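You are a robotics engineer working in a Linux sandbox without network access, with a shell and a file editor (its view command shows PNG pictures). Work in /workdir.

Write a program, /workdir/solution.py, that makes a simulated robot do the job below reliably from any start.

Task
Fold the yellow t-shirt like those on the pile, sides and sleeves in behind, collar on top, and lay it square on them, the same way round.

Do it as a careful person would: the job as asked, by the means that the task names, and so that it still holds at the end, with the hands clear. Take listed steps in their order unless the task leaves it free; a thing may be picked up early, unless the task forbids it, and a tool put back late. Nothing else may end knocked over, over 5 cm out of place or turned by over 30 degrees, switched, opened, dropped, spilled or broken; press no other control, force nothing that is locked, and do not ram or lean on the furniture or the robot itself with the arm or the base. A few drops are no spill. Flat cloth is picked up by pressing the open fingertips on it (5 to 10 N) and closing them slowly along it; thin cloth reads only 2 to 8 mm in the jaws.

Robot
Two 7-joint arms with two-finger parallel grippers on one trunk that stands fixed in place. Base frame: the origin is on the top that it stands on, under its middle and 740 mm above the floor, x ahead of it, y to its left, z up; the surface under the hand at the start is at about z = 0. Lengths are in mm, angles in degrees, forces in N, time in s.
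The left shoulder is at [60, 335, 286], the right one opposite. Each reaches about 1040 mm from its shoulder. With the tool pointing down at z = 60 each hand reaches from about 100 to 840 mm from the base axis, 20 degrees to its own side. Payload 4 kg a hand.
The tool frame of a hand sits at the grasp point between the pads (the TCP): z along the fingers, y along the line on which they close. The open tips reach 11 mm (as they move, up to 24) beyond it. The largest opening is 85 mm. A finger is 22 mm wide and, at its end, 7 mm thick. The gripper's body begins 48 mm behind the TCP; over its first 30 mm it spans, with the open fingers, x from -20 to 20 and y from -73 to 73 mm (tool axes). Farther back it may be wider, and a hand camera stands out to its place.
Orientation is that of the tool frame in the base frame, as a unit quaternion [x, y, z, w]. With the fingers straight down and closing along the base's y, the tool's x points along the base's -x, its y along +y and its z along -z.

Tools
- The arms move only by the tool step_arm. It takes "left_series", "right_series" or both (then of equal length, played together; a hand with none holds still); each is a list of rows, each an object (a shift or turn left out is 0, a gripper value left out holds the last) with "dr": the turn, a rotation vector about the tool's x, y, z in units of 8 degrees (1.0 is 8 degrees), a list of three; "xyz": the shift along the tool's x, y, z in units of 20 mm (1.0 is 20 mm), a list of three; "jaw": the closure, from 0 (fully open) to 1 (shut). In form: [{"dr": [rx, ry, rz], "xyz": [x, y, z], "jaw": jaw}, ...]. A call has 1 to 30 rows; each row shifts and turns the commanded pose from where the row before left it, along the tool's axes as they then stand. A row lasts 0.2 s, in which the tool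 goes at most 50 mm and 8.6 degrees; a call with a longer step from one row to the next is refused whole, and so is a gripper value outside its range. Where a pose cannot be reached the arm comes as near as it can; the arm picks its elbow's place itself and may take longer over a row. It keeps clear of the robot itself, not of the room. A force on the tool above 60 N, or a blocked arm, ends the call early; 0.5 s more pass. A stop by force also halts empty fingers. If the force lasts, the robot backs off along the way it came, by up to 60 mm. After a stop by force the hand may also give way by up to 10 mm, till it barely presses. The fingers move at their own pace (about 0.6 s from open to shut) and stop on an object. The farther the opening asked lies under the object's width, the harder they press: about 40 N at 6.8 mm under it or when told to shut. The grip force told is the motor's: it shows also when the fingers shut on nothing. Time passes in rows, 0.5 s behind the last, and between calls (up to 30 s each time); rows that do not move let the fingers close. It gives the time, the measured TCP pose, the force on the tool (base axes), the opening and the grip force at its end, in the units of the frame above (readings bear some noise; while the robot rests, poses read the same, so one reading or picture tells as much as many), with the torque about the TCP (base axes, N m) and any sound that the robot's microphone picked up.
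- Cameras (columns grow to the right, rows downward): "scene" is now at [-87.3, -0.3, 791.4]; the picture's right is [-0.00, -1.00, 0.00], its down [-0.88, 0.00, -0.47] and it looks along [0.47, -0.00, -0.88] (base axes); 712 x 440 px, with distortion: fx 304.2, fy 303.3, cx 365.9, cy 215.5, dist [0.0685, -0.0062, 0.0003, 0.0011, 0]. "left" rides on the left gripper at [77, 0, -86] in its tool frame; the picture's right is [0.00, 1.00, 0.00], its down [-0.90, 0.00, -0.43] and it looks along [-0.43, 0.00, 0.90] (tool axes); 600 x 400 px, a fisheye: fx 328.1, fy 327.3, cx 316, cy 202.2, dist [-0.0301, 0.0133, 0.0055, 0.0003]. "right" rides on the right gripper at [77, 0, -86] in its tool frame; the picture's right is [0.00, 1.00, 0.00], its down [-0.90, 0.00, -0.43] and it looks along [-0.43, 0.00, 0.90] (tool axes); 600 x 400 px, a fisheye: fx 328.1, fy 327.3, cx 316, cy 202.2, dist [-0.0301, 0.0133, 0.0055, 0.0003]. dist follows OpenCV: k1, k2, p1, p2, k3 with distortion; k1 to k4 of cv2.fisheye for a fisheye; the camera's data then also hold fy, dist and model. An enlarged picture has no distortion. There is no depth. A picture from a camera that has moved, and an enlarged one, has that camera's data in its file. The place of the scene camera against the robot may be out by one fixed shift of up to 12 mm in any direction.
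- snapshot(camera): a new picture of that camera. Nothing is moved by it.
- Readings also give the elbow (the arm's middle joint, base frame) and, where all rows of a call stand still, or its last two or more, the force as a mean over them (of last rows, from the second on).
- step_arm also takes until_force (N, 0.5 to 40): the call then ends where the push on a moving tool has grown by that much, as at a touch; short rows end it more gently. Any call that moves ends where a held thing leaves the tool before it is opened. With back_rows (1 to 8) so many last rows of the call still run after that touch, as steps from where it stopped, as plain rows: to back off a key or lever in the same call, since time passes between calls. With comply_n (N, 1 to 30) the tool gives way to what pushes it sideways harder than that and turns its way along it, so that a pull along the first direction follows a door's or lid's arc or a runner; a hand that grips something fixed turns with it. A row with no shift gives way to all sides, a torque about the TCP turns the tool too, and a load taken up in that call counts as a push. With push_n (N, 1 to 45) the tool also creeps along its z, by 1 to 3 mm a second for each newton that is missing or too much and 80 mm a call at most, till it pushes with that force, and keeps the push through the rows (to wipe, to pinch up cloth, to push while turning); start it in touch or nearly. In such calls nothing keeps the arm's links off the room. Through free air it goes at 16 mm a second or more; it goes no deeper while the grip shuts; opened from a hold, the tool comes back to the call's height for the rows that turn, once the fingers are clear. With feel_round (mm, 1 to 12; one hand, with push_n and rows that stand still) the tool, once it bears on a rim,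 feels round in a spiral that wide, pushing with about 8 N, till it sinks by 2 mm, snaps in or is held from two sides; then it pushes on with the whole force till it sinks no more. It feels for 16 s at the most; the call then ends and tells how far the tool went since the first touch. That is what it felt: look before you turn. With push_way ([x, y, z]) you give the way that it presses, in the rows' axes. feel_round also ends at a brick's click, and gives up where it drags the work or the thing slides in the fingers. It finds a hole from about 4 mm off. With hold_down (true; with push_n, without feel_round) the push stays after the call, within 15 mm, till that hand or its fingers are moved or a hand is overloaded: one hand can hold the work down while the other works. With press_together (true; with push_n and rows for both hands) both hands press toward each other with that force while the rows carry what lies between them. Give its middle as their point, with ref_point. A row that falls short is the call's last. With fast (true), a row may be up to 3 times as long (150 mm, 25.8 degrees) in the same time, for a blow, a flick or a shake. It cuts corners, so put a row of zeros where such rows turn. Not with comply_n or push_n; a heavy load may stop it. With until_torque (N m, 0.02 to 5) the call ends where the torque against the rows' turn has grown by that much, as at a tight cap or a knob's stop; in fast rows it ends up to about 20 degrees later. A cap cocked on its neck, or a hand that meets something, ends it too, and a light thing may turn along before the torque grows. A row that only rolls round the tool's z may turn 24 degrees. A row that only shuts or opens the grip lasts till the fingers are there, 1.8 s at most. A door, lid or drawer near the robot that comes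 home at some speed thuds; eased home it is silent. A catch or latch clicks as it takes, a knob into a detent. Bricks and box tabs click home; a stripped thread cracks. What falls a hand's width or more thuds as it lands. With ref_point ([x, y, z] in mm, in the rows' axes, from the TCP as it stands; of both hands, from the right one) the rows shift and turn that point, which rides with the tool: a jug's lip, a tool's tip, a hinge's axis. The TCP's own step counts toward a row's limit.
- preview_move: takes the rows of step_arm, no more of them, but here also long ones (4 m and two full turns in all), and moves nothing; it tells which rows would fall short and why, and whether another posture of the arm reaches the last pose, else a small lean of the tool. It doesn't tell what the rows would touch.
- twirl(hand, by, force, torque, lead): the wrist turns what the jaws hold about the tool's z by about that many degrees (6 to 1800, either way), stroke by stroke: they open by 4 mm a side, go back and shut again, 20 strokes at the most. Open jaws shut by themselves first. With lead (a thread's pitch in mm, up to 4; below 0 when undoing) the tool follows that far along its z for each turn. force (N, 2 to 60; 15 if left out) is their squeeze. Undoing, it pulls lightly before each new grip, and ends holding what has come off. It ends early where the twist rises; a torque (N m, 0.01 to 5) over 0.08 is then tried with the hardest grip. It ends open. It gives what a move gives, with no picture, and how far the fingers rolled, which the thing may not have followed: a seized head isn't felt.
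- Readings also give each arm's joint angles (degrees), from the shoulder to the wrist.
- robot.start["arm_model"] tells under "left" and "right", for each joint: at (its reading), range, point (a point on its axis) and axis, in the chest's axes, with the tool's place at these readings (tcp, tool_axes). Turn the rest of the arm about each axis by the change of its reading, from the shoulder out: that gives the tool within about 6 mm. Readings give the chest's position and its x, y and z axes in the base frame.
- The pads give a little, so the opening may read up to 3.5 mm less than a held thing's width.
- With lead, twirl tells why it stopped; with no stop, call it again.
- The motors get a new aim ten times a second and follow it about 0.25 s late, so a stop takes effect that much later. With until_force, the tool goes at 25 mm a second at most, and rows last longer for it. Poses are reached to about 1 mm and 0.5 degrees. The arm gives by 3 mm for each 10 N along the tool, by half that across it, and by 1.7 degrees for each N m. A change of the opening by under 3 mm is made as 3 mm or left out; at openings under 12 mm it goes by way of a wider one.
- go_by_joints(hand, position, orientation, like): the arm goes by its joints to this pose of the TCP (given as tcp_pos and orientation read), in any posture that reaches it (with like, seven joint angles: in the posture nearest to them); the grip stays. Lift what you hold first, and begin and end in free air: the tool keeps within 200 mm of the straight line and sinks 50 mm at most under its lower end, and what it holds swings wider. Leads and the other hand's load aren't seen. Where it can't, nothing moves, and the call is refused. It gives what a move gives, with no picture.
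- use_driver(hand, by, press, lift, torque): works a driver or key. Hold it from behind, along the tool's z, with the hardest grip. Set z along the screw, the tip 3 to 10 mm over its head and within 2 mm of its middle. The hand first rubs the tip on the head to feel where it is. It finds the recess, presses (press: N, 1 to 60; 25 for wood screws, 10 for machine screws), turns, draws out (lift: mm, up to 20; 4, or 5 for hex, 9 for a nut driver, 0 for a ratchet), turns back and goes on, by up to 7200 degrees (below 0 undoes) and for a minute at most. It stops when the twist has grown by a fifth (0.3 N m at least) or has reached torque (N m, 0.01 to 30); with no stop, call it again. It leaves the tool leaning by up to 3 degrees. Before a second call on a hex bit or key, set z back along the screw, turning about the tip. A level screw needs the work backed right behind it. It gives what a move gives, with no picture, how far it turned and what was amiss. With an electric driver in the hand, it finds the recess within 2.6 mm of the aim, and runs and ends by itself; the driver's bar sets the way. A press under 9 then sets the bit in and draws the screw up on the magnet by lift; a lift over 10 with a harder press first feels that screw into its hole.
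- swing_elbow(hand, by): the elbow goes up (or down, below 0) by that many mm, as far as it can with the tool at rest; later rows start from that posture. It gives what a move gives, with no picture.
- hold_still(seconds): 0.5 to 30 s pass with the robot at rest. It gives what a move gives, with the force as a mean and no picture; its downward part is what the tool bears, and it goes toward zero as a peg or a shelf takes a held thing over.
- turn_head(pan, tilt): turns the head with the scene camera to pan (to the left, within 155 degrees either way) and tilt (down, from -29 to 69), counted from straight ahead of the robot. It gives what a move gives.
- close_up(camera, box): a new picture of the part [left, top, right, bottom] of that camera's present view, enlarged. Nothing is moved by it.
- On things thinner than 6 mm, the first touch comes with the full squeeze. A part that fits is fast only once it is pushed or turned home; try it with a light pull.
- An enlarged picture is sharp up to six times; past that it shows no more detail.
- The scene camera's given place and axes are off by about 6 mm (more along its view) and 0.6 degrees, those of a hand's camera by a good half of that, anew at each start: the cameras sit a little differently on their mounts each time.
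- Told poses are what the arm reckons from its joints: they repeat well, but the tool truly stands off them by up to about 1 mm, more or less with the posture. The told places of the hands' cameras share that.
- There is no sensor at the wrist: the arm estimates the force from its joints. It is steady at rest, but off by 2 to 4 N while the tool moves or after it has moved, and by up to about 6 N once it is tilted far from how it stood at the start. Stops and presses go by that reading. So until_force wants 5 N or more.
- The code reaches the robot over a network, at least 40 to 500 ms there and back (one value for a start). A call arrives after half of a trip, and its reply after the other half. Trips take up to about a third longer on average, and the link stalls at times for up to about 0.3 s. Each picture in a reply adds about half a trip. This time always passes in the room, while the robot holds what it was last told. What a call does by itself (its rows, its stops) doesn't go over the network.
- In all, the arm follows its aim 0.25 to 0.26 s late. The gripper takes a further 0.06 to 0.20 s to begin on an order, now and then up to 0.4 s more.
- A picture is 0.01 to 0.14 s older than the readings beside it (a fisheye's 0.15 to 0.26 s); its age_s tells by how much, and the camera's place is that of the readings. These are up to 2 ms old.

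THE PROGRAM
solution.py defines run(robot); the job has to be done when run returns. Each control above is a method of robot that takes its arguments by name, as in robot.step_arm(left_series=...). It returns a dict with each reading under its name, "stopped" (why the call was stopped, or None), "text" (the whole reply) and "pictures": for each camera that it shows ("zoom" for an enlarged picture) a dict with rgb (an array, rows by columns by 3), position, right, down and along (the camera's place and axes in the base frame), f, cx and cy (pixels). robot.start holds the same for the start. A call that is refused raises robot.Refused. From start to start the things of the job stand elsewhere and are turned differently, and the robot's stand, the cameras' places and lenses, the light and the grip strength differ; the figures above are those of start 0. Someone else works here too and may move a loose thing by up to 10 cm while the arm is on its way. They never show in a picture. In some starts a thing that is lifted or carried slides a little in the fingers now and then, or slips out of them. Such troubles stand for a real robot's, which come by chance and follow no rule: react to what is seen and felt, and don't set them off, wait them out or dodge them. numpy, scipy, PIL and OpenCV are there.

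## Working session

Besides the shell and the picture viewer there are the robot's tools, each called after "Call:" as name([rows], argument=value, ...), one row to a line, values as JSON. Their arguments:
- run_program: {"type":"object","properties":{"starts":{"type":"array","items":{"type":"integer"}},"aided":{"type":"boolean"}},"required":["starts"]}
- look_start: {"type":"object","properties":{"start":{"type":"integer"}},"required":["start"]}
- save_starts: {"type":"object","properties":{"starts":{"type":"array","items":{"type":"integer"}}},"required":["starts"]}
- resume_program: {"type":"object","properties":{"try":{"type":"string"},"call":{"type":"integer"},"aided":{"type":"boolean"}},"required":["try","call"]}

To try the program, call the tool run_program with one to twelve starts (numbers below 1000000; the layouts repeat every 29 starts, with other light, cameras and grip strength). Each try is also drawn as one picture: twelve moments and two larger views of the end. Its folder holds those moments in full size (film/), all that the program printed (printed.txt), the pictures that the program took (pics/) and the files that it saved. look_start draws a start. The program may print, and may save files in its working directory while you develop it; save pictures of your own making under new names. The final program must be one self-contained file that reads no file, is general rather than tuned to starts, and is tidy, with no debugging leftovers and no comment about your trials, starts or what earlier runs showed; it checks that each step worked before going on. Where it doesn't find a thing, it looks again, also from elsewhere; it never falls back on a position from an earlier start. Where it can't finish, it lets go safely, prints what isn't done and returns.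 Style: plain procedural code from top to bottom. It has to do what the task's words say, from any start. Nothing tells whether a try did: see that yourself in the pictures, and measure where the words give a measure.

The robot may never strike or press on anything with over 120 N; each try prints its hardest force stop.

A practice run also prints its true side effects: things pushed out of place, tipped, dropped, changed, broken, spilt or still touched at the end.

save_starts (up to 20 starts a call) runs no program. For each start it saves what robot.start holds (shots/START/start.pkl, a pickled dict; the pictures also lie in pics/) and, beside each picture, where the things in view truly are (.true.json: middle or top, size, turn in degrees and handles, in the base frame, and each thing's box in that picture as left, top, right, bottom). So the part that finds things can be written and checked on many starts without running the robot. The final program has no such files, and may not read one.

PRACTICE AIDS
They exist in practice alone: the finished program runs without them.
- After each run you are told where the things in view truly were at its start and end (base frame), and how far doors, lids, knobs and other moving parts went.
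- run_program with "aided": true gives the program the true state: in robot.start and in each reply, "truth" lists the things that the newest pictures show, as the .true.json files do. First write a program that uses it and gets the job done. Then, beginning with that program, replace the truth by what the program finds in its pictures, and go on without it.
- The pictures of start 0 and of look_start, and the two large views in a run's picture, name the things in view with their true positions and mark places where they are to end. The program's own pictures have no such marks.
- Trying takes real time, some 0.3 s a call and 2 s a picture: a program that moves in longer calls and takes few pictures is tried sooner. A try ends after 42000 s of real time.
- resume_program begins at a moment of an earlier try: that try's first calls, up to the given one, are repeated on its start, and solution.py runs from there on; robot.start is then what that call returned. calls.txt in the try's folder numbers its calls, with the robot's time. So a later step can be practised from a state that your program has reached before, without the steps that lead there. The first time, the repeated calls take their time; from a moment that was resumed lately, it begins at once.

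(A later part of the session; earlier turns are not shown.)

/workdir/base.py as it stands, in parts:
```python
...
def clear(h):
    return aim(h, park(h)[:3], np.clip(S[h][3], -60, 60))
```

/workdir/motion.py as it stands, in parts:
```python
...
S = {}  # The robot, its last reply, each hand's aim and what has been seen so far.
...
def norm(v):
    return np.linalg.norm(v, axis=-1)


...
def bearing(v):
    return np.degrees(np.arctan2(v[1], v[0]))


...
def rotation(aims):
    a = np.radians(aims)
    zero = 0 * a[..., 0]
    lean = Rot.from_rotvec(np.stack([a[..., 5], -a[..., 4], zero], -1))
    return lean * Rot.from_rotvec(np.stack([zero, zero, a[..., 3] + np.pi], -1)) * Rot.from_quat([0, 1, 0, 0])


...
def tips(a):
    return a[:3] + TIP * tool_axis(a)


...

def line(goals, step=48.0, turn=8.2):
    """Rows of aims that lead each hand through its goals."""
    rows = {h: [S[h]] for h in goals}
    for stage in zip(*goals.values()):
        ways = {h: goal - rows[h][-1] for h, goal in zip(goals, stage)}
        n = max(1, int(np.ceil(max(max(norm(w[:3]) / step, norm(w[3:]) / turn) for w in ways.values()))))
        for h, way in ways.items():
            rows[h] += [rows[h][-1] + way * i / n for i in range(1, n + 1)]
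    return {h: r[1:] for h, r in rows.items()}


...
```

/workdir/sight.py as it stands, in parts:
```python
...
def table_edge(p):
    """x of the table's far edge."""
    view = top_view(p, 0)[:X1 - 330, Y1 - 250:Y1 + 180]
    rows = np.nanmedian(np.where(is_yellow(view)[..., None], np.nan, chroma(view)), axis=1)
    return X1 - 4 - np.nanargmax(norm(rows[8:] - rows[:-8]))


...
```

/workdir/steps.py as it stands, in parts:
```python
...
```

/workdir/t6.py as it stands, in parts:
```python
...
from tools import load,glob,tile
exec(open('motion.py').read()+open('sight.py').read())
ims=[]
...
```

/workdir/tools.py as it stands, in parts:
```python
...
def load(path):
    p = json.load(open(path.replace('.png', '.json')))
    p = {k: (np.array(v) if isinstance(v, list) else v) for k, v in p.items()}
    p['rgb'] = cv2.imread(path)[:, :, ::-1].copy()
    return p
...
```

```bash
    for h in sorted(hands, key=lambda h: (S[h][2] < 120, -path_room(line({h: [goals[h]]})))):
        if S[h][2] < 120:
            log('  RAISE', h)  #D
            move({h: [aim(h, [*tips(S[h])[:2], 140], S[h][3], S[h][4:] / 2)]}, 50, strict=False)
        try:
            call('go_by_joints', hand=h, position=goals[h][:3].tolist(), orientation=rotation(goals[h]).as_quat().tolist(),
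                 like=[5, 10, 0, 105, 0, 60, 0])
            if S['last']['stopped'] or norm(pose(h)[0] - goals[h][:3]) > 5: log('  PARK OFF', h, S['last']['text'][:300])  #D
            S[h] = goals[h]
            sync(h)
        except Trouble:
            log('  PARK REFUSED', h)  #D
            move({h: [aim(h, [max(S[h][0], 430), S[h][1], 180], S[h][3]), goals[h]]}, strict=False)
            raise_elbow(h)
E
cat > sight.py <<'E'


# ---------------------------------------------------------------- reading the pictures

X1, Y1 = 700, 650  # The far left corner of the views from above.
PILE_TOP = 40.0
# The flat shirt's body from hem to collar, as (to the left, along); its armpits' height and its whole length.
BODY = np.array([[157, 0], [160, 246], [144, 389], [69, 423], [-69, 423], [-144, 389], [-160, 246], [-157, 0]])
ARMPIT, LENGTH = 248, 437


def project(p, P):
    """Pixels at which the picture p shows the points P."""
    d = np.asarray(P, float) - p['position']
    z = np.maximum(d @ p['along'], 1e-3)
    x, y, k = d @ p['right'] / z, d @ p['down'] / z, p.get('dist')
    if p.get('model') == 'fisheye':
        r = np.maximum(np.hypot(x, y), 1e-9)
        t = np.arctan(r)
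        s = t * (1 + k[0] * t ** 2 + k[1] * t ** 4 + k[2] * t ** 6 + k[3] * t ** 8) / r
        x, y = x * s, y * s
    elif k is not None:
        r2 = np.minimum(x * x + y * y, 4)
        s = 1 + k[0] * r2 + k[1] * r2 ** 2 + k[4] * r2 ** 3
        x, y = x * s + 2 * k[2] * x * y + k[3] * (r2 + 2 * x * x), y * s + k[2] * (r2 + 2 * y * y) + 2 * k[3] * x * y
    return np.stack([p['cx'] + p['f'] * x, p['cy'] + p.get('fy', p['f']) * y], -1)


def colours(p, X, Y, Z):
    uv = project(p, np.stack(np.broadcast_arrays(X, Y, Z), -1)).astype(np.float32)
    return cv2.remap(p['rgb'], uv[..., 0], uv[..., 1], cv2.INTER_LINEAR)


def top_view(p, z=4.0):
    """The level z as seen from straight above, a pixel to the millimetre."""
    return colours(p, X1 - np.arange(750.)[:, None], Y1 - np.arange(1300.), z)


def is_yellow(rgb):
    hue, sat, val = cv2.cvtColor(cv2.GaussianBlur(rgb, (0, 0), 1.0), cv2.COLOR_RGB2HSV).astype(int).transpose(2, 0, 1)
    return (hue >= 20) & (hue <= 36) & (sat > np.where((val > 225) & (hue > 22), 80, 140)) & (val > 40)


def chroma(rgb):
    """Red and blue against green, which shadows leave as they are."""
    c = np.log(cv2.GaussianBlur(rgb, (0, 0), 1.5) + np.float32(8))
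    return c[..., ::2] - c[..., 1:2]


def largest(mask, narrowest=5):
    mask = cv2.morphologyEx(mask.astype(np.uint8), cv2.MORPH_OPEN, np.ones((narrowest, narrowest), np.uint8))
    n, labels, stats, _ = cv2.connectedComponentsWithStats(mask)
    return (labels == 1 + np.argmax(stats[1:, 4])).astype(np.uint8) if n > 1 else mask


def contours(mask):
    return cv2.findContours(mask, cv2.RETR_EXTERNAL, cv2.CHAIN_APPROX_NONE)[0]


def filled(mask):
    return cv2.drawContours(np.zeros_like(mask), contours(mask), -1, 1, -1)


def points(mask):
    return [X1, Y1] - np.argwhere(mask).astype(float)


def farthest(pts, way):
    s = pts @ unit(way)
    return pts[s > s.max() - 2].mean(0)


def frame(pts, axis, span):
    """Measures a shape that lies roughly along axis, by the first span mm of its sides."""
    for _ in range(3):
        u, v = pts @ left_of(axis), pts @ axis
        rows = v.min() + np.linspace(min(28, 0.2 * np.ptp(v)), min(span, 0.93 * np.ptp(v)), 24)
        sides = np.array([np.percentile(u[abs(v - r) < 3], [0.5, 99.5]) for r in rows])
        middle = sides.mean(1)
        slope = np.median((middle[12:] - middle[:12]) / (rows[12:] - rows[:12]))
        centre, width = np.median(middle), np.median(np.diff(sides))
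        near = np.median([v[abs(u - centre - c * width) < 3].min() for c in np.linspace(-.35, .35, 9)])
        origin = near * axis + centre * left_of(axis)
        axis = unit(axis + slope * left_of(axis))
    return {'origin': origin, 'axis': axis, 'width': width, 'length': np.percentile(v, 99.9) - near}


def local(f, pts):
    """(to the left, along) in a measured shape's own axes."""
    return (pts - f['origin']) @ np.array([left_of(f['axis']), f['axis']]).T


def world(f, uv):
    return f['origin'] + np.asarray(uv, float) @ np.array([left_of(f['axis']), f['axis']])


def border(uv, axis, at, half=10):
    """Where a shape begins and ends along one of its own axes, in a band at this place on the other."""
    band = uv[abs(uv[:, 1 - axis] - at) <= half, axis]
    if len(band) < 100:
        raise Trouble('the shirt has not the shape that it should have')
    return np.percentile(band, [0.7, 99.3])


def table_edge(p):
    """x of the table's far edge."""
    view = top_view(p, 0)[:X1 - 330, Y1 - 250:Y1 + 180]
    rows = np.nanmedian(np.where(is_yellow(view)[..., None], np.nan, chroma(view)), axis=1)
    return X1 - 4 - np.nanargmax(norm(rows[8:] - rows[:-8]))


def pile_colour(view):
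    """Where the view shows the colour of the largest patch on the table that is neither wood, grey nor yellow."""
    c = chroma(view)
    free = (filled(largest(is_yellow(view))) == 0) & ~is_yellow(view) & (view.max(2) > 45) & (norm(c) > 0.3)
    free[:int(X1 - S['edge'] - 10)] = free[X1 - 120:] = False
    if 'colours' not in S and free.sum() > 20000:
        wood = np.median(c[free], 0)
        patch = largest(free & (norm(c - wood) > 0.3), 25)
        if patch.sum() > 15000:
            S['colours'] = wood, np.median(c[patch > 0], 0)
    wood, top = S.get('colours', np.zeros((2, 2)))
    return free & (norm(c - top) < 0.5 * norm(top - wood))


def find_pile(p):
    """The pile's top shirt, measured from its blunt folded end toward its collar."""
    pts = points(filled(largest(pile_colour(top_view(p, PILE_TOP - 4)), 7)))
    if len(pts) < 15000:
        return None
    _, sides, angle = cv2.minAreaRect(pts.astype(np.float32))
    axis = heading(angle + 90 * np.argmax(sides))
    s = pts @ axis
    pile = frame(pts, axis * np.sign(np.sum(s < s.min() + 25) - np.sum(s > s.max() - 25) + 0.5), 175)
    return pile if len(pts) > 0.85 * pile['width'] * pile['length'] and pile['width'] < pile['length'] else None


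def over_pile(pts):
    u, v = local(S['pile'], pts).T
    return (abs(u) < S['pile']['width'] / 2 + 8) & (v > -8) & (v < S['pile']['length'] + 15)


def see_shirt(p, z):
    """The yellow shirt at the level z. It lies face up where its print shows."""
    view = top_view(p, z)
    cloth = largest(is_yellow(view))
    mask, c = filled(cloth), chroma(view)
    printed = np.sum((mask > cloth) & (c[..., 1] > c[..., 0] + 0.1))
    return {'view': view, 'mask': mask, 'points': points(mask), 'face up': printed > 250}


def straight_edges(mask):
    """The long straight runs of the outline, each with the shape on its left."""
    outline = [X1, Y1] - max(contours(mask), key=len)[:, 0, ::-1].astype(float)
    n, runs = len(outline), []
    free = np.ones(n, bool)
    while len(runs) < 5:
        found = []
        for i in range(0, n, 8):
            for j in ((i + 70) % n, (i + 130) % n):
                if free[i] and free[j]:
                    on = np.roll((abs((outline - outline[i]) @ left_of(unit(outline[j] - outline[i]))) < 6) & free, -i)
                    found.append((i + np.arange(-np.argmin(on[::-1]), max(1, np.argmin(on)))) % n)
        run = max(found, key=lambda r: norm(outline[r[0]] - outline[r[-1]]), default=[0])
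        if norm(outline[run[0]] - outline[run[-1]]) < 150:
            break
        free[run] = False
        runs.append(outline[run])
    return runs


def stitching(view, run):
    """How much darker, in per cent, a seam is that runs just inside this edge."""
    inside = cv2.blur(run, (1, 21))[:, None] + np.arange(7, 32)[:, None] * left_of(unit(run[-1] - run[0]))
    at = ([X1, Y1] - inside).astype(np.float32)
    across = cv2.remap(view[..., :2].sum(2, dtype=np.float32), at[..., 1], at[..., 0], cv2.INTER_LINEAR) + 1
    parts = np.array([part.mean(0) / part.mean() for part in np.array_split(across, len(run) // 35)])
    return 100 * max(0, np.median((np.minimum(parts[:, :-10], parts[:, 10:]) - parts[:, 5:-5]).max(1)))


def find_hem(shirt, expected):
    """The hem's two ends, with the cloth on the left of the way from the first to the second."""
    runs = straight_edges(shirt['mask'])
    scores = [stitching(shirt['view'], r) + 5 * (expected is not None and norm(r.mean(0) - expected) < 80) for r in runs]
    log('  edges', [(r[0].tolist(), r[-1].tolist(), round(float(s), 1)) for r, s in zip(runs, scores)])  #D
    if max(scores, default=0) < 5:
        return None
    run, pts = runs[np.argmax(scores)], shirt['points']
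    way = unit(run[-1] - run[0])
    return [farthest(pts[norm(pts - end) < 75], sign * way - left_of(way)) for end, sign in ((run[0], -1), (run[-1], 1))]


def lies_flat(shirt, hem):
    """The shirt's own axes and size if it lies spread out, face down, with its hem toward the robot."""
    if hem is None or shirt['face up'] or abs(wrap(bearing(hem[1] - hem[0]) + 90)) > 25:
        return None
    f = frame(shirt['points'], left_of(unit(hem[1] - hem[0])), 200)
    body = cv2.fillPoly(np.zeros_like(shirt['mask']), [([Y1, X1] - world(f, BODY)[:, ::-1]).astype(np.int32)], 1)
    body[:int(X1 - S['edge'] + 5)] = 0
    uv = local(f, shirt['points'])
    sleeves = uv[(abs(uv[:, 0]) > f['width'] / 2 + 18) & (uv[:, 1] > 190)]
    log('  flat?', f, round((body & shirt['mask']).sum() / max(body.sum(), 1), 3), 'sleeves', uv[:, 0].max().round(), uv[:, 0].min().round(), sleeves[:, 1].min() if len(sleeves) else None)  #D
    whole = (body & shirt['mask']).sum() > 0.88 * body.sum() and 0.88 < f['width'] / (2 * BODY[0, 0]) < 1.08
    if not whole or len(np.unique(sleeves[:, 0] > 0)) < 2 or world(f, [0, 330])[0] > S['edge']:
        return None
    if world(f, [0, f['length']])[0] > S['edge'] + 8:
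        return {**f, 'length': LENGTH - np.clip(ARMPIT - sleeves[:, 1].min(), 0, 35)}
    return {**f, 'length': f['length'] + 3}


def register(p, spot, z, spread=40.0, reach=42):
    """By how much a hand's camera sees the cloth round this spot shifted against the last look, and how well the two agree."""
    def patch(picture, half):
        g = half - np.arange(2. * half)
        return colours(picture, spot[0] + g[:, None], spot[1] + g, z)

    half = int(2.25 * spread)
    near, g = patch(p, half), np.arange(-half, half)
    weight = np.exp(-(g[:, None] ** 2 + g ** 2) / (2 * spread ** 2))
    weight *= cv2.erode((cv2.GaussianBlur(near, (0, 0), 1.5).max(2) > 60).astype(np.uint8), np.ones((7, 7), np.uint8))
    seen = (2.0 * is_yellow(near) - 1) * weight / max(weight.sum(), 1)
    wide = 2.0 * is_yellow(patch(S['picture'], half + reach)) - 1
    score = cv2.matchTemplate(wide.astype(np.float32), seen.astype(np.float32), cv2.TM_CCORR)
    g = np.arange(-reach, reach + 1)
    i, j = np.unravel_index(np.argmax(score - 2e-5 * (g[:, None] ** 2 + g ** 2)), score.shape)
    return np.array([g[i], g[j]], float), score[i, j]


def has_moved(p):
    """Whether this scene picture shows cloth where there was none at the last look."""
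    before, now = top_view(S['picture']), top_view({**p, 'position': S['picture']['position']})
    was = cv2.dilate(is_yellow(before).astype(np.uint8), np.ones((17, 17), np.uint8))
    return largest(is_yellow(now) & (was == 0) & (before.max(2) > 0)).sum() > 600
E
cat > steps.py <<'E'


# ---------------------------------------------------------------- looking

HEAD_POSES = ((0, 52), (-25, 52), (25, 52), (0, 66), (-45, 60))


def snapshot(camera):
    return S['robot'].snapshot(camera=camera)['pictures'][camera]


def shift():
    """What the hands' cameras have found the scene camera to be off by."""
    return np.median(S['shifts'], 0) if S['shifts'] else np.zeros(2)


def corrected(p):
    return {**p, 'position': p['position'] + np.r_[shift(), 0], 'shift': shift()}


def views():
    """Scene pictures: straight ahead first, then from other poses of the head."""
    for pan, tilt in HEAD_POSES:
        if S['head'] != (pan, tilt):
            log('  head', pan, tilt)  #D
            call('turn_head', pan=pan, tilt=tilt)
            S['head'] = pan, tilt
        p = snapshot('scene')
        if 'edge seen' not in S:
            S['edge seen'] = table_edge(p)
        S['edge'] = S['edge seen'] + shift()[0]
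        yield corrected(p)


def note_pile(p):
    """Keeps the pile's place and size up to date, and tells whether this picture shows all of it."""
    pile = find_pile(p)
    log('  pile', pile)  #D
    if pile is None:
        return False
    S['pile sizes'].append([pile['width'], pile['length']])
    width, length = np.median(S['pile sizes'], 0)
    if max(abs(pile['width'] - width), abs(pile['length'] - length)) > 12:
        return False
    S['pile'] = {**pile, 'width': width, 'length': length}
    return True


def look_for_pile():
    if not any(note_pile(p) for p in views()):
        raise Trouble('the pile is not to be seen')
    return S['pile']


def look(z):
    """The shirt at the level z, from an enlarged scene picture."""
    for p in views():
        pts = see_shirt(p, z)['points']
        if np.sum(pts[:, 0] < S['edge'] - 4) < 8000:
            continue
        note_pile(p)
        middle, half = (pts.min(0) + pts.max(0)) / 2, np.maximum(np.ptp(pts, axis=0) / 2 + 40, [270, 350])
        uv = project(p, [[*(middle + half * [a, b]), 0] for a in (-1, 1) for b in (-1, 1)])
        box = np.r_[np.maximum(uv.min(0), 0), np.minimum(uv.max(0), np.array(p['rgb'].shape[1::-1]) - 1)]
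        S['picture'] = corrected(S['robot'].close_up(camera='scene', box=box.astype(int).tolist())['pictures']['zoom'])
        shirt = see_shirt(S['picture'], z)
        if len(shirt['points']) > len(pts) / 2:
            return shirt
    raise Trouble('the yellow shirt is not to be seen on the table')


def measure(z, span, width, folded):
    """Looks at the shirt and checks that it has this width and that nothing sticks out at its folded sides."""
    pts = look(z)['points']
    f = frame(pts, S['flat']['axis'], span)
    uv = local(f, pts)
    bulge = max([np.percentile(side * uv[:, 0], 99.95) - f['width'] / 2 for side in folded], default=0)
    log('measure', f, 'wanted', round(width), 'bulge', round(bulge), [uv[abs(uv[:, 1] - v) < 5, 0].round().tolist()[:0] or (np.percentile(uv[abs(uv[:, 1] - v) < 5, 0], [0.5, 99.5]).round().tolist() if np.sum(abs(uv[:, 1] - v) < 5) > 50 else None) for v in (20, 60, 120, 200, 280, 350)])  #D
    if abs(f['width'] - width) > 22 or bulge > 20:
        raise Trouble('the last fold does not lie as it should')
    return f, uv


def sag():
    """How far the edge of the hanging shirt sags between the hands."""
    left, right = S['left'], S['right']
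    ys, zs = np.arange(left[1] + 120, right[1] - 120, -2.), np.arange(left[2] + 40, 0, -2.)
    cloth = largest(is_yellow(colours(snapshot('scene'), left[0], ys, zs[:, None])))
    return 2.0 * np.argmax(cloth[:, 85:-85], axis=0).max(initial=0) - 40


def fit_on_pile(shirt):
    """By how much the shirt's collar end lies to the side of the pile's, and whether a good part of the pile lies bare."""
    aside = border(local(S['pile'], shirt['points']), 0, 0.78 * S['pile']['length']).mean()
    return aside, largest(pile_colour(top_view(S['picture'], PILE_TOP)), 35).any()


# ---------------------------------------------------------------- taking hold and letting go

def pinch(plan, gap, inward=None, level=4.0, slope=0):
    """Presses the open fingertips on the cloth and closes them along it; with inward, the finger on that side stays put.
    Gives how far each hand found the cloth from where the scene camera showed it."""
    low, ground, found = {}, {}, {}
    fingertips = [[x, y, tip_reach(gap)] for x in (-11, 11) for y in (-gap / 2, gap / 2)]
    for h in HANDS:
        a = low[h] = plan[h].copy()
        a[:2] += 6 * np.clip(a[4:] / 5, -1, 1) * abs(unit(a[4:]))
        if inward:
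            a[4:] += slope * inward[h]
        a[:2] -= 20 * tool_axis(a)[:2]
        feet = rotation(a).apply(fingertips)
        ground[h] = PILE_TOP * over_pile(a[:2] + feet[:, :2]).any()
        a[2] = ground[h] + 0.8 - feet[:, 2].min()
    travel({h: a + 80 * UP for h, a in low.items()}, gap)
    for h in HANDS:
        raise_elbow(h)
    if has_moved(snapshot('scene')):
        raise Missed('the shirt has been moved')
    for h in HANDS:
        found[h], agreement = register(snapshot(h), plan[h][:2], ground[h] + level)
        log('  register', h, found[h], round(float(agreement), 2), ground[h])  #D
        if agreement < 0.55 or abs(found[h]).max() > 40:
            raise Missed('the shirt is not where it was seen')
        if agreement > 0.96 and norm(found[h]) < 25:
            S['shifts'].append(S['picture']['shift'] + found[h])
        low[h][:2] += found[h]
    move({h: [a + 20 * UP, a + 7 * UP, a] for h, a in low.items()})
    show('pressed')  #D
    # The tips reach further as they close, so the hand rises to keep their push even.
    paths, gaps = {}, np.linspace(gap, 0, 5)[1:]
    for h, a in low.items():
        ease = np.clip((S['last'][h + '_wrist_force'][2] - 8) * 0.3, -1.5, 10)
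        rise = [max(tip_reach(g), tip_reach(gaps[0]) + 1.05 * i) - tip_reach(gap) + ease for i, g in enumerate(gaps)]
        rise += [rise[-1] + z for z in (1.05, 2.1, 9)]
        way = np.r_[inward[h] * (gap / 2 - 2), 0, 0, 0, 0] if inward else np.zeros(6)
        paths[h] = [a + z * UP + way * min(1, (i + 1) / 4) for i, z in enumerate(rise)]
    play(paths, dict(enumerate(gaps)))
    show('pinched')  #D
    if not all(holds(h) for h in HANDS):
        raise Missed('the fingers did not catch the cloth')
    return found


def carry(goals, step=48.0):
    move(goals, step=step)
    if not all(holds(h) for h in HANDS):
        raise Trouble('the cloth has slipped out of a hand')


def release(way, gap, hands=HANDS):
    """Opens the jaws, draws them off the cloth by way and parks the hands."""
    def place(h, stage):
        out, up, upright = stage
        return tips(S[h]) + np.r_[np.multiply(way, out), up], S[h][3], S[h][4:] * (1 - upright)

    stages = [(0, 1.1, 0), (0, 2.2, 0), (.4, 3.3, 0), (.8, 6, 0), (1, 25, 0), (1, 125, .4)]
    move(course(hands, place, stages), gap, strict=False)
    park(hands)
    show('clear')  #D


def work_place(span):
    """y at which cloth of this width is laid out, clear of the pile."""
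    return max(S['pile']['origin'][1] + max(360, 145 + span / 2), min(10, 160 - span / 2))


def let_go():
    """After a failed step: lays what is still held down in the middle of the table and parks the hands."""
    for h in HANDS:
        sync(h)
    held = [h for h in HANDS if holds(h) and S[h][2] > 70]
    free = [h for h in HANDS if h not in held]
    if free:
        release([0, 0], 50, free)
    if held:
        middle, z = np.mean([S[h][:2] for h in held], 0), max(330, *(S[h][2] for h in held))
        y = work_place(0)
        stages = [(*middle, z), (440, y, z), (360, y, 200), (200, y, 50)]
        move(course(held, lambda h, p: (p + np.r_[S[h][:2] - middle, 0], S[h][3], np.zeros(2)), stages), strict=False)
        release([0, 0], 50, held)


# ---------------------------------------------------------------- spreading the shirt out

def corner_pairs(shirt, hem):
    """The pairs of corners that the shirt may be held by, as (kind, left hand's, right hand's, cost). The hem is the best."""
    pts = shirt['points']
    hull = cv2.convexHull(pts[pts[:, 0] < S['edge'] - 4].astype(np.float32))[:, 0].astype(float)
    a, b = hull[list(np.unravel_index(np.argmax(norm(hull[:, None] - hull)), (len(hull),) * 2))]
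    c = hull[np.argmax(abs((hull - a) @ left_of(b - a)))]
    pairs = [('ends', *ends[::order], cost) for *ends, cost in ((a, b, 400), (a, c, 700), (b, c, 700)) for order in (1, -1)]
    if hem:
        way = unit(hem[1] - hem[0])
        known = [('side', farthest(hull, left_of(way) - way), hem[0], 110),
                 ('side', hem[1], farthest(hull, left_of(way) + way), 110)]
        if 0.81 < norm(hem[1] - hem[0]) / (2 * BODY[0, 0]) < 1.1:
            known.append(('hem', hem[0], hem[1], 0))
        pairs += [(kind, b, a, cost) if shirt['face up'] else (kind, a, b, cost) for kind, a, b, cost in known]
    return [pair for pair in pairs if norm(pair[1] - pair[2]) > 100]


def plan_hold(pts, kind, a, b):
    """Plans a pinch of corner a by the left hand and of corner b by the right.
    The hem is pinched across the side seams, any other corner from both its edges."""
    way, turn = unit(b - a), wrap(90 - bearing(a - b))
    camera, grips = S['picture']['position'], {}
    inward = {h: SIDE[h] * way for h in HANDS} if kind == 'hem' else None
    for h, corner in zip(HANDS, (a, b)):
        if inward:
            spot, across, then = corner + 14 * (inward[h] + left_of(way)), bearing(left_of(way)), turn
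        else:
            into = unit(pts[norm(pts - corner) < 45].mean(0) - corner)
            spot, across, then = corner + 16 * into, bearing(into), turn + wrap(-90 * SIDE[h] - bearing(into) - turn)
        raised = spot + (camera[:2] - spot) * PILE_TOP / camera[2]
        grips[h] = raised if over_pile(raised) else spot, across, then
    plan, cost = plan_pinch(grips, 10 if inward else 40)
    overhang = max(0, max(plan[h][0] for h in HANDS) - S['edge'] + 18)
    cost += 0.3 * abs(turn) + 4 * max(0, abs(turn) - 125) + 30 * overhang
    return cost, plan, {h: plan[h][3] + grips[h][2] for h in HANDS}, inward


def spread_out(kind, yaws):
    """Lifts the shirt, lets it hang beyond the table's far edge and draws it back over that edge.
    Gives where the held corners are laid down."""
    left, right = tips(S['left'])[:2], tips(S['right'])[:2]
    start, edge = 90 + wrap(bearing(left - right) - 90), S['edge']
    span, splay = norm(left - right) + (9 if kind == 'hem' else 25), 0 if kind == 'hem' else 35
    y = work_place(span)

    def rising(h, z, k):
        middle = (left + right) / 2 * (1 - k) + np.array([470, y]) * k
        p = middle + SIDE[h] * heading(start + (90 - start) * k) * (norm(left - right) * (1 - k) + span * k) / 2
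        return aim(h, [*p, z], S[h][3] * (1 - k) + yaws[h] * k, S[h][4:] * (1 - k))

    def level(h, x, z, k):
        return aim(h, [x, y + SIDE[h] * span / 2, z], yaws[h] + k * splay * SIDE[h])

    carry({h: [rising(h, z, k) for z, k in ((106, 0), (266, .33), (386, .67), (456, 1))] for h in HANDS})
    show('lifted')  #D
    if kind == 'hem': spoil('hang')  #D
    if kind == 'ends' and span < 400:
        span += np.clip(sag() - 15, 0, 40)
    clear_of_shoulder = 135 + np.clip(y + span / 2 - 235, 0, 70)
    x = max(clear_of_shoulder, edge - {'ends': 400, 'side': 345, 'hem': 390}[kind])
    stages = [(edge + 70, 436, 0), (edge + 50, 126, 0), (edge - 80, 51, .3), (x + 50, 24, 1), (x, 14, 1)]
    carry({h: [level(h, *stage) for stage in stages] for h in HANDS})
    show('laid')  #D
    release([-10, 0], 50)
    return np.array([[x, y + span / 2], [x, y - span / 2]])


def unfold():
    """Takes the shirt by two corners and spreads it, by better corners each time, till it lies flat."""
    look_for_pile()
    expected = None
    while True:
        shirt = look(4)
        hem = find_hem(shirt, expected)
        S['flat'] = lies_flat(shirt, hem)
        if S['flat']:
            return
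        options = []
        for kind, a, b, cost in corner_pairs(shirt, hem):
            effort, *hold = plan_hold(shirt['points'], kind, a, b)
            again = all(norm(S['corners'] - corner).min() < 70 for corner in (a, b))
            log('  option', kind, a, b, round(cost + effort), again)  #D
            options.append((cost + effort + 500 * again, kind, np.array([a, b]), *hold))
        if not options or S['holds left'] == 0:
            raise Trouble('the shirt does not come to lie flat')
        _, kind, corners, plan, yaws, inward = min(options, key=lambda option: option[0])
        log('chosen', kind, plan, yaws)  #D
        S['holds left'] -= 1
        S['corners'] = corners
        pinch(plan, 40 if inward else 50, inward)
        S['corners'] = spread_out(kind, yaws)
        expected = {'hem': S['corners'].mean(0), 'side': S['corners'].mean(0) + [130, 190], 'ends': None}[kind]


# ---------------------------------------------------------------- folding and stacking

def pinch_edge(f, spots, inward, gap, slack, level=4.0, slope=0):
    """Pinches an edge of the shirt at these spots in its own axes, with the jaws closing toward inward."""
    plan, cost = plan_pinch({h: (world(f, spots[h]), bearing(left_of(inward)), 0) for h in HANDS}, slack)
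    log('edge', spots, plan, round(cost))  #D
    if cost > 400:
        raise Trouble('the shirt lies out of easy reach')
    return pinch(plan, gap, {h: inward for h in HANDS}, level, slope)


def turn_over(travels, inward, leans, level):
    """Carries the held edge over in a low arc, each hand by its own distance."""
    def place(h, k):
        z = level + 0.4 * (travels[h] + 10) * (1 - abs(2 * k - 1) ** 1.6)
        return np.r_[tips(S[h])[:2] + inward * travels[h] * k, z], S[h][3], S[h][4:] * (1 - k) - inward * leans[h] * k

    carry(course(HANDS, place, np.linspace(.1, 1, 10)))
    show('over')  #D


def fold_side(side):
    """Folds the left (1) or, after it, the right (-1) side with its sleeve onto the back."""
    width, gap = S['pile']['width'] - 2, 30
    flap = (S['flat']['width'] - width) / 2
    f, uv = measure(6, 200, S['flat']['width'] - flap * (side < 0), [1] if side < 0 else [])
    uv = uv[world(f, uv)[:, 0] < S['edge'] - 25] * [side, 1]
    inward, crease = -side * left_of(f['axis']), f['width'] / 2 - flap
    far, near = HANDS[::side]
    creases = {far: crease, near: crease - 5}
    other_side = border(uv, 0, 300, 30)[0]
    if side < 0:
        creases[far] = (crease + other_side + width + 4) / 2
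    shoulder = uv[(uv[:, 1] > 270) & (uv[:, 1] < 380)]
    sleeve = shoulder[np.argmax(shoulder[:, 0] - 0.15 * abs(shoulder[:, 1] - 345))]
    above_hem = border(uv, 1, f['width'] / 2 - 22, 6)[0] + 45
    edge = {far: sleeve, near: np.array([border(uv, 0, above_hem)[1], above_hem])}
    found = pinch_edge(f, {h: (edge[h] - [gap / 2 - 5, 0]) * [side, 1] for h in HANDS}, inward, gap, 15)
    travels = {h: 2 * (world(f, [side * creases[h], 0]) + found[h] - tips(S[h])[:2]) @ inward - 10 for h in HANDS}
    turn_over(travels, inward, {far: 35, near: 0}, 14)
    release(30 * inward, 30)


def end_spots(uv, from_side, from_end):
    """Where the hands take the near end of the folded strip."""
    across = dict(zip(HANDS[::-1], border(uv, 0, from_side + 7) + [from_side, -from_side]))
    return {h: (u, border(uv, 1, u)[0] + from_end) for h, u in across.items()}


def fold_up():
    """Lays the hem onto the shoulders. The bend is set short of the pile's length, since lifting it rolls it toward the hem."""
    f, uv = measure(8, 360, S['pile']['width'], [1, -1])
    spoil('strip')  #D
    spots, bend = end_spots(uv, 20, 14), S['flat']['length'] - S['pile']['length'] + V['bend']
    found = pinch_edge(f, spots, f['axis'], 40, 15, 9, 4)
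    travels = {h: 2 * (bend - local(f, tips(S[h])[:2] - found[h])[1]) - 50 for h in HANDS}
    turn_over(travels, f['axis'], {h: 35 for h in HANDS}, 22)
    uv = local(f, look(10)['points'])
    pull = {h: np.clip(2 * (bend - border(uv, 1, spots[h][0])[0]) - 6, -5, 60) for h in HANDS}
    log('bend', bend, pull)  #D
    carry(course(HANDS, lambda h, k: (tips(S[h]) + np.r_[k * pull[h] * f['axis'], 0], S[h][3], S[h][4:]), (.5, 1)))
    release(30 * f['axis'], 30)


def way_onto_pile(pile, aside):
    """Goals that lower the hanging shirt onto the pile's collar end, so far aside, and lay it out toward the folded end."""
    apart = tips(S['left'])[:2] - tips(S['right'])[:2]
    hang, turn = pile['length'] - 25, wrap(bearing(-pile['axis']) + 90 - bearing(apart))
    if abs(turn) > 60:
        raise Trouble("the hands cannot turn the shirt the pile's way round")

    def place(h, stage):
        v, z, lean, k = stage
        at = {g: np.r_[world(pile, [k * aside - SIDE[g] * norm(apart) / 2, v]), PILE_TOP + z] for g in HANDS}
        lean = pile['axis'] * lean
        if h == 'right' and V['mirror']:
            # The cloth hangs straight if this hand leans against the lean that the other needs for its reach.
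            lean[1] += min(20, lean[1] - aim('left', at['left'], 0, lean)[5])
        return at[h], S[h][3] + turn, lean

    return course(HANDS, place, [(hang + 45, hang + 52, 22, 1), (hang + 45, hang + 27, 22, 1), (hang + 30, hang + 2, 22, 1),
                                 (50, 47, 34, .2), (V['end'], 24, 40, 0)])


def stack():
    """Takes the folded shirt by its bend and lays it on the pile, which turns it collar up."""
    f, uv = measure(14, 160, S['pile']['width'], [1, -1])
    if not -55 < f['length'] - S['pile']['length'] < 35:
        raise Trouble('the hem does not lie on the shoulders')
    pinch_edge(f, end_spots(uv, 26, V['gap'] / 2 - 6), f['axis'], V['gap'], 10, 14, 10)
    hang = S['pile']['length'] - 25
    carry(course(HANDS, lambda h, s: (np.r_[tips(S[h])[:2] + s[0] * f['axis'], s[1]], S[h][3], S[h][4:] / 2),
                 [(0.3 * hang, 0.6 * hang), (0.4 * hang, hang + 90)]))
    show('up')  #D
    spoil('up')  #D
    lifted, aside = {h: S[h] for h in HANDS}, 0
    for tries_left in (2, 1, 0):
        pile = look_for_pile()
        goals = way_onto_pile(pile, aside)
        carry({h: g[:1] for h, g in goals.items()}, 35)
        show('across')  #D
        carry({h: g[1:] for h, g in goals.items()}, 30)
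        show('stacked')  #D
        off, bare = fit_on_pile(look(PILE_TOP + 18))
        log('fit', off, bare)  #D
        if (abs(off) < 12 and not bare) or tries_left == 0:
            break
        aside = np.clip(aside - off, -35, 35)
        carry({h: g[-2::-1] + [lifted[h]] for h, g in goals.items()}, 30)
    release(-45 * pile['axis'], 34)


def check_pile():
    """Checks that the shirt lies face up and square on the pile."""
    pile, shirt = S['pile'], look(PILE_TOP + 18)
    aside, bare = fit_on_pile(shirt)
    u, v = local(pile, shirt['points']).T
    folded_end = local(pile, see_shirt(S['picture'], PILE_TOP + 35)['points'])[:, 1].min()
    beyond = np.array([-u.min() - pile['width'] / 2, u.max() - pile['width'] / 2, -folded_end, v.max() - pile['length']])
    log('final', aside, bare, beyond, shirt['face up'])  #D
    move({'right': [aim('right', [*world(pile, [0, 100]), 346], 0)]}, 85); snapshot('right'); park(['right'])  #D
    spoil('pile')  #D
    if bare or not shirt['face up'] or abs(aside) > 25 or abs(beyond).max() > 33:
        raise Trouble('the shirt does not lie neatly on the pile')


STEPS = (('spreading the shirt out', unfold),
         ('folding its left side in', lambda: fold_side(1)),
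         ('folding its right side in', lambda: fold_side(-1)),
         ('folding its hem up', fold_up),
         ('laying it on the pile', stack),
         ('confirming that it lies neatly there', check_pile))


def run(robot):
    S.clear()
    S.update({'robot': robot, 'last': robot.start, 'head': None, 'shifts': [], 'pile sizes': [],
              'corners': np.zeros((1, 2)), 'holds left': 16})
    S['t0'] = time.time(); variant(robot)  #D
    for h in HANDS:
        sync(h)
    park(HANDS)
    done = 0
    for tries_left in range(7, -1, -1):
        try:
            while done < len(STEPS):
                STEPS[done][1]()
                done += 1
            print('Done: the yellow shirt lies folded on the pile, collar up.')
            return
        except Trouble as trouble:
            print(f'Trouble in {STEPS[done][0]}: {trouble}')
            log('TROUBLE', trouble); show('end'); snapshot('scene')  #D
            let_go()
            if not isinstance(trouble, Missed):
                if S['holds left'] < 5 and done in (0, len(STEPS) - 1) and tries_left < 3:
                    break
                done = 0
    print('Not done: ' + ', '.join(name for name, _ in STEPS[done:]) + '.')
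E
python - <<'E'
import re
s=open('/workdir/starts.py').read()
open('/workdir/starts.py','w').write(s.strip()+'  #D\n'+'''V = {}  #D
def variant(robot):  #D
    p = np.array(robot.start['left_tcp_pos'] + robot.start['right_tcp_pos'])  #D
    i = int(np.argmin(norm(np.array(STARTS) - p)))  #D
    order = [6, 8, 10, 11, 13, 14, 16, 17, 19, 20, 21, 23]  #D
    k = order.index(i) if i in order else 0  #D
    V.update((dict(gap=36, bend=10, end=20), dict(gap=44, bend=14, end=24))[k % 3 == 2], mirror=k % 2 == 0, spoil={8: 'hang', 9: 'strip', 10: 'up', 11: 'pile'}.get(k))  #D
    log(i, V)  #D
def spoil(at):  #D
    if V['spoil'] == at:  #D
        V['spoil'] = None  #D
        if at in ('hang', 'up'):  #D
            move({'left': [S['left'] + UP * k for k in range(1, 6)]}, 50)  #D
        raise Trouble('spoiled at ' + at)  #D
''')
E
head -c 300 starts.py; cat fake2.py
```

```text
STARTS = [[437, 142, 314, 429, -166, 355], [505, 281, 269, 453, -80, 312], [539, 67, 295, 403, -220, 363], [419, 466, 343, 458, -34, 258], [456, 57, 365, 499, -320, 287], [436, 145, 356, 423, -180, 319], [426, 173, 352, 439, -136, 294], [541, 430, 255, 376, 18, 336], [424, 178, 321, 432, -156, 293],"""Kinematic dry run of the whole pipeline with real pictures for the first looks and painted shapes afterwards."""
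import sys, glob, os, numpy as np, cv2, json, pickle
from fake import Fake
from tools import load
import solution as m
n=int(sys.argv[1]); d=f'runs/009_start{n}/pics/'
if os.path.exists('log.txt'): os.remove('log.txt')
zs=sorted(glob.glob(d+'*zoom.png')); scene=load(sorted(glob.glob(d+'*scene.png'))[1])
def paint(poly,hem=None):
    p=load(zs[0]); im=p['rgb']; im[:]=(150,100,60)
    x=max(135,m.S['edge']-385)-12; y=max(10,m.S['pile']['origin'][1]+360)
    W=lambda P:m.project(p,[[x+v,y+u,4] for u,v in P]).astype(np.int32)
    cv2.fillPoly(im,[W(poly)],(230,200,50))
    if hem: cv2.polylines(im,[W([(-150,15),(150,15)])],False,(150,130,30),2)
    return p
H=m.HALF; R=H[::-1]*[-1,1]; F=np.array([[92,0],[92,412],[54,437],[25,427.]])
class F2(Fake):
    def snapshot(s,camera): return {'pictures':{camera:scene}}
    def close_up(s,camera,box):
        k=s.k; s.k+=1
        p=load(zs[k]) if k<3 else paint(np.vstack([H,R]),1) if k in(3,4) else paint(np.vstack([F,R])) if k==5 else paint(np.vstack([F,F[::-1]*[-1,1]])) if k==6 else paint(np.vstack([F,F[::-1]*[-1,1]]).clip([-999,205],999))
        return {'pictures':{'zoom':p}}
m.register=lambda *a:(np.zeros(2),.9)
m.raise_elbows=lambda h:None; m.has_moved=lambda p:False
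m.sag=lambda:10
r=F2(n); m.run(r)
for l in open('log.txt'):
    if not l.startswith('     T') and 'edges' not in l and 'register' not in l: print(l.split(' F [')[0].rstrip()[:250])
```

```bash
cd /workdir && python - <<'E'
def sub(f,a,b):
    s=open(f).read(); assert s.count(a)==1,(f,a,s.count(a)); open(f,'w').write(s.replace(a,b))
sub('motion.py','''def line(goals, step=48.0, turn=8.2):
    """Rows of aims that lead each hand through its goals."""
    rows = {h: [S[h]] for h in goals}
    for stage in zip(*goals.values()):
        ways = {h: goal - rows[h][-1] for h, goal in zip(goals, stage)}
        n = max(1, int(np.ceil(max(max(norm(w[:3]) / step, norm(w[3:]) / turn) for w in ways.values()))))
        for h, way in ways.items():
            rows[h] += [rows[h][-1] + way * i / n for i in range(1, n + 1)]
    return {h: r[1:] for h, r in rows.items()}
''','''def rows_needed(a, b, step):
    turns = rotation(np.linspace(a, b, 9))
    turn = 8 * np.degrees((turns[:-1].inv() * turns[1:]).magnitude().max())
    return int(np.ceil(max(1, norm(b[:3] - a[:3]) / step, turn / 8.2)))


def line(goals, step=48.0):
    """Rows of aims that lead each hand through its goals."""
    rows = {h: [S[h]] for h in goals}
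    for stage in zip(*goals.values()):
        n = max(rows_needed(rows[h][-1], goal, step) for h, goal in zip(goals, stage))
        for h, goal in zip(goals, stage):
            rows[h] += list(np.linspace(rows[h][-1], goal, n + 1)[1:])
    return {h: r[1:] for h, r in rows.items()}
''')
sub('sight.py',"if 'colours' not in S and free.sum() > 20000:","if not S['pile sizes'] and free.sum() > 20000:")
sub('steps.py','''        out, up, upright = stage
        return tips(S[h]) + np.r_[np.multiply(way, out), up], S[h][3], S[h][4:] * (1 - upright)
''','''        out, up, upright = stage
        return tips(S[h]) + np.r_[np.multiply(way, out), min(up, max(30, 230 - S[h][2]))], S[h][3], S[h][4:] * (1 - upright)
''')
sub('steps.py',"if S['holds left'] < 5 and done in (0, len(STEPS) - 1) and tries_left < 3:","if S['holds left'] < 3:")
sub('steps.py',"for tries_left in range(7, -1, -1):","for _ in range(6):")
sub('steps.py',"'holds left': 16","'holds left': 14")
sub('steps.py',"[uv[abs(uv[:, 1] - v) < 5, 0].round().tolist()[:0] or (np.percentile","[(np.percentile")
E
cat > mk.sh <<'E'
# mk.sh: development build;  mk.sh final: without the lines marked #D
cat motion.py sight.py steps.py starts.py > solution.py
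if [ "$1" = final ]; then grep -v '#D$' solution.py > s.tmp && mv s.tmp solution.py; fi
E
sh mk.sh; cat > t7.py <<'E'
import re,ast,sys,pickle,json,os
from tools import load,glob,tile
from solution import *
import solution as m
m.log=lambda *a:None
for d in sorted(glob.glob('runs/01[01]_start*')+glob.glob('runs/009_start*')):
    fs=sorted(glob.glob(d+'/pics/*_scene.png')); S.clear(); S['pile sizes']=[]; p0=load(fs[1]); S['edge']=table_edge(p0); out=[]
    for f in fs[1:]:
        p=load(f); pile=find_pile(p); ok=note_pile(p)
        out.append('-' if pile is None else f"{pile['origin'][0]:.0f},{pile['origin'][1]:.0f}/{bearing(-pile['axis']):.0f}/{pile['width']:.0f}x{pile['length']:.0f}"+('' if ok else '!'))
    print(d[5:],len(see_shirt(p0,4)['points']),' '.join(out[:14]))
E
python t7.py | cut -c1-260
```

```text
009_start0 33155 451,-376/1/177x215 451,-376/1/181x215 451,-376/1/180x215
009_start1 32746 454,-323/2/178x213 454,-323/2/178x213 454,-323/2/178x213 454,-323/2/178x213
009_start12 27848 411,-316/4/183x217 411,-318/3/182x217 411,-318/3/181x216 411,-318/3/182x217
009_start15 33934 444,-376/2/180x215 445,-377/1/182x216 445,-377/2/182x216
009_start18 35097 405,-431/0/180x217 406,-434/-0/180x219 406,-433/-0/180x219 406,-434/-0/178x219
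009_start2 32483 411,-430/1/183x218 411,-433/0/184x219 412,-432/0/182x220
009_start22 34817 463,-286/2/179x216 464,-286/2/179x216 464,-286/2/179x216 464,-286/2/178x216
009_start3 35191 469,-280/2/178x217 469,-281/2/178x217 468,-281/2/178x216 469,-281/2/178x217
009_start4 32305 408,-437/-0/181x218 409,-438/-1/182x218 409,-438/-1/182x218 409,-443/-5/181x221
009_start5 34443 446,-379/2/180x218 446,-379/1/181x218 445,-378/2/182x217 446,-380/1/181x218
009_start7 35812 467,-272/2/179x220 467,-273/2/179x219 467,-273/2/179x219 467,-273/2/179x220
009_start9 34223 400,-331/2/182x216 400,-331/1/179x216 400,-331/2/179x216
010_start0 33162 451,-374/2/177x215 451,-376/1/181x215 451,-376/1/180x214 451,-376/1/180x215 451,-376/1/180x215 450,-375/2/177x214
010_start1 32783 454,-325/1/180x213 454,-323/2/178x213 454,-323/2/178x214 454,-323/2/178x213 454,-323/2/178x213 454,-323/2/178x213 454,-323/2/178x213
010_start12 28137 411,-317/3/182x216 412,-318/3/181x217 411,-318/3/181x217 411,-317/3/181x217 412,-317/3/182x217 411,-318/3/181x216 411,-318/3/181x216 411,-318/3/181x216
010_start15 33900 444,-376/2/182x215 444,-376/2/182x215 444,-378/1/182x215 444,-377/1/182x215 444,-377/2/182x215 444,-377/2/182x215 444,-377/1/182x215
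010_start18 35131 405,-430/1/179x216 406,-434/-0/179x218 406,-434/-0/179x219 406,-433/-0/179x219 406,-433/-0/179x219 193,-426/-158/107x216! 326,-524/-110/102x190! 388,-361/71/97x197!
010_start2 32477 411,-429/2/184x217 411,-431/1/184x220 411,-431/1/184x219 411,-430/1/183x218 411,-431/1/183x219 411,-430/1/183x218 411,-431/1/183x219 411,-431/1/183x219 411,-431/1/182x220
010_start22 34828 464,-287/1/178x217 464,-286/2/177x217 464,-286/2/178x217 464,-286/2/178x216 464,-286/2/177x216 251,-273/-175/127x212! 250,-272/-166/109x215! 252,-280/-166/126x215! 464,-286/2/178x217 464,-286/2/178x216 - -
010_start3 35158 469,-282/1/178x217 469,-281/2/177x217 469,-281/1/177x216 469,-281/2/177x217 469,-281/2/177x217 469,-281/2/177x217 469,-281/2/177x217 469,-265/6/163x220! - 256,-297/-168/168x220 469,-281/2/177x217 469,-281/2/177x217 - -
010_start4 32302 408,-435/1/181x216 409,-438/-1/182x218 409,-438/-1/182x218 409,-438/-1/182x218 409,-438/-1/181x218
010_start5 34469 446,-378/2/182x218 446,-379/2/181x218 446,-379/2/181x218 445,-380/1/181x217 445,-379/2/182x218 - - - 445,-378/2/181x217 446,-380/1/182x218 428,-448/-76/138x232! -
010_start7 35804 467,-273/1/179x220 467,-273/2/179x220 467,-273/1/179x219 467,-273/2/179x219 467,-268/3/176x220 - 468,-259/7/172x224 467,-273/2/179x220 467,-273/2/179x220 - -
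010_start9 34215 400,-332/1/180x216 400,-331/1/179x216 400,-331/2/179x216 400,-331/2/179x216 400,-331/1/180x216 400,-331/1/180x216 400,-332/1/181x216
011_start0 33115 451,-375/2/177x215 451,-376/1/180x215 451,-376/1/180x215 449,-325/1/74x214! - 451,-376/1/180x215 238,-336/-177/82x211! 238,-359/159/160x226! - 451,-375/2/177x215 451,-376/1/180x215 451,-376/1/181x215 454,-418/-57/118x235! -
011_start1 32764 454,-325/1/180x213 454,-324/2/178x214 454,-323/2/178x213 - - 454,-323/2/178x213 241,-289/-174/80x211! 455,-345/-7/170x221 - 454,-326/1/179x213 454,-323/2/178x213 454,-323/2/178x213 456,-332/-36/103x220! -
011_start12 27290 411,-318/3/182x216 411,-317/3/182x216 411,-318/3/182x216 196,-303/-170/113x215! - 411,-317/3/182x217 196,-307/-169/115x216! 411,-318/3/181x216 -
011_start15 33868 444,-376/2/182x215 444,-377/2/182x215 445,-377/1/182x216 442,-325/1/73x215! - 445,-377/2/182x216 230,-337/-177/82x213! 231,-364/155/143x226! - 444,-376/2/182x216 444,-377/2/182x215 445,-377/2/182x216 447,-400/-26/135x229! -
011_start18 35124 405,-430/1/179x216 406,-434/-0/178x219 406,-434/-0/179x219 - - 406,-434/-0/178x219 - 406,-434/-0/180x219 - 405,-430/1/178x216 406,-425/-1/158x220! 406,-433/-0/178x219 - -
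011_start2 32484 411,-429/2/184x218 411,-430/1/184x218 411,-432/1/184x220 - - 412,-434/-1/182x220 - 411,-431/1/184x220 - 410,-430/1/184x217 411,-415/-1/143x220! 412,-433/-1/181x220 - -
011_start22 34818 464,-287/1/178x217 464,-286/2/178x216 464,-287/2/178x216 447,-231/6/80x202! - 464,-286/2/178x216 248,-261/-171/92x214! 465,-286/2/178x217 - 464,-287/2/178x216 464,-286/2/178x216 464,-286/2/177x216 - -
011_start3 35170 469,-282/1/178x217 469,-281/2/177x217 469,-281/2/177x217 - - 469,-281/2/177x217 465,-222/6/75x217! 469,-280/2/178x216 -
011_start4 32286 409,-435/1/181x217 409,-439/-0/182x217 409,-438/-0/182x218 409,-437/0/182x218 298,-531/-72/135x203! 409,-437/-0/182x218 409,-437/0/182x218 - 409,-437/0/182x218 - 409,-435/1/180x216 408,-412/-2/126x218! 410,-436/-4/165x222! -
011_start5 34423 445,-378/2/182x217 445,-379/2/182x218 446,-379/2/181x218 444,-338/0/94x218! - 445,-379/2/181x217 229,-341/-177/86x215! 224,-344/138/148x242! - 445,-378/2/181x218 445,-379/1/181x217 446,-380/1/181x218 447,-407/-31/146x232! -
011_start7 35843 467,-273/2/179x220 467,-273/2/179x220 467,-272/2/179x220 - - 467,-273/2/179x220 246,-233/-173/70x217! 467,-274/1/179x220 305,-372/-83/81x191! 467,-273/2/179x220 467,-273/2/179x220 467,-273/2/179x219 469,-273/-20/116x224! -
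011_start9 34198 400,-331/1/180x216 400,-331/1/179x216 400,-331/1/180x216 187,-317/-173/127x213! 396,-266/7/63x222! 400,-331/1/179x216 400,-331/1/180x216 401,-327/5/176x219 401,-328/4/178x218 400,-331/1/179x216 400,-331/1/180x216 188,-333/179/181x213 188,-335/
```

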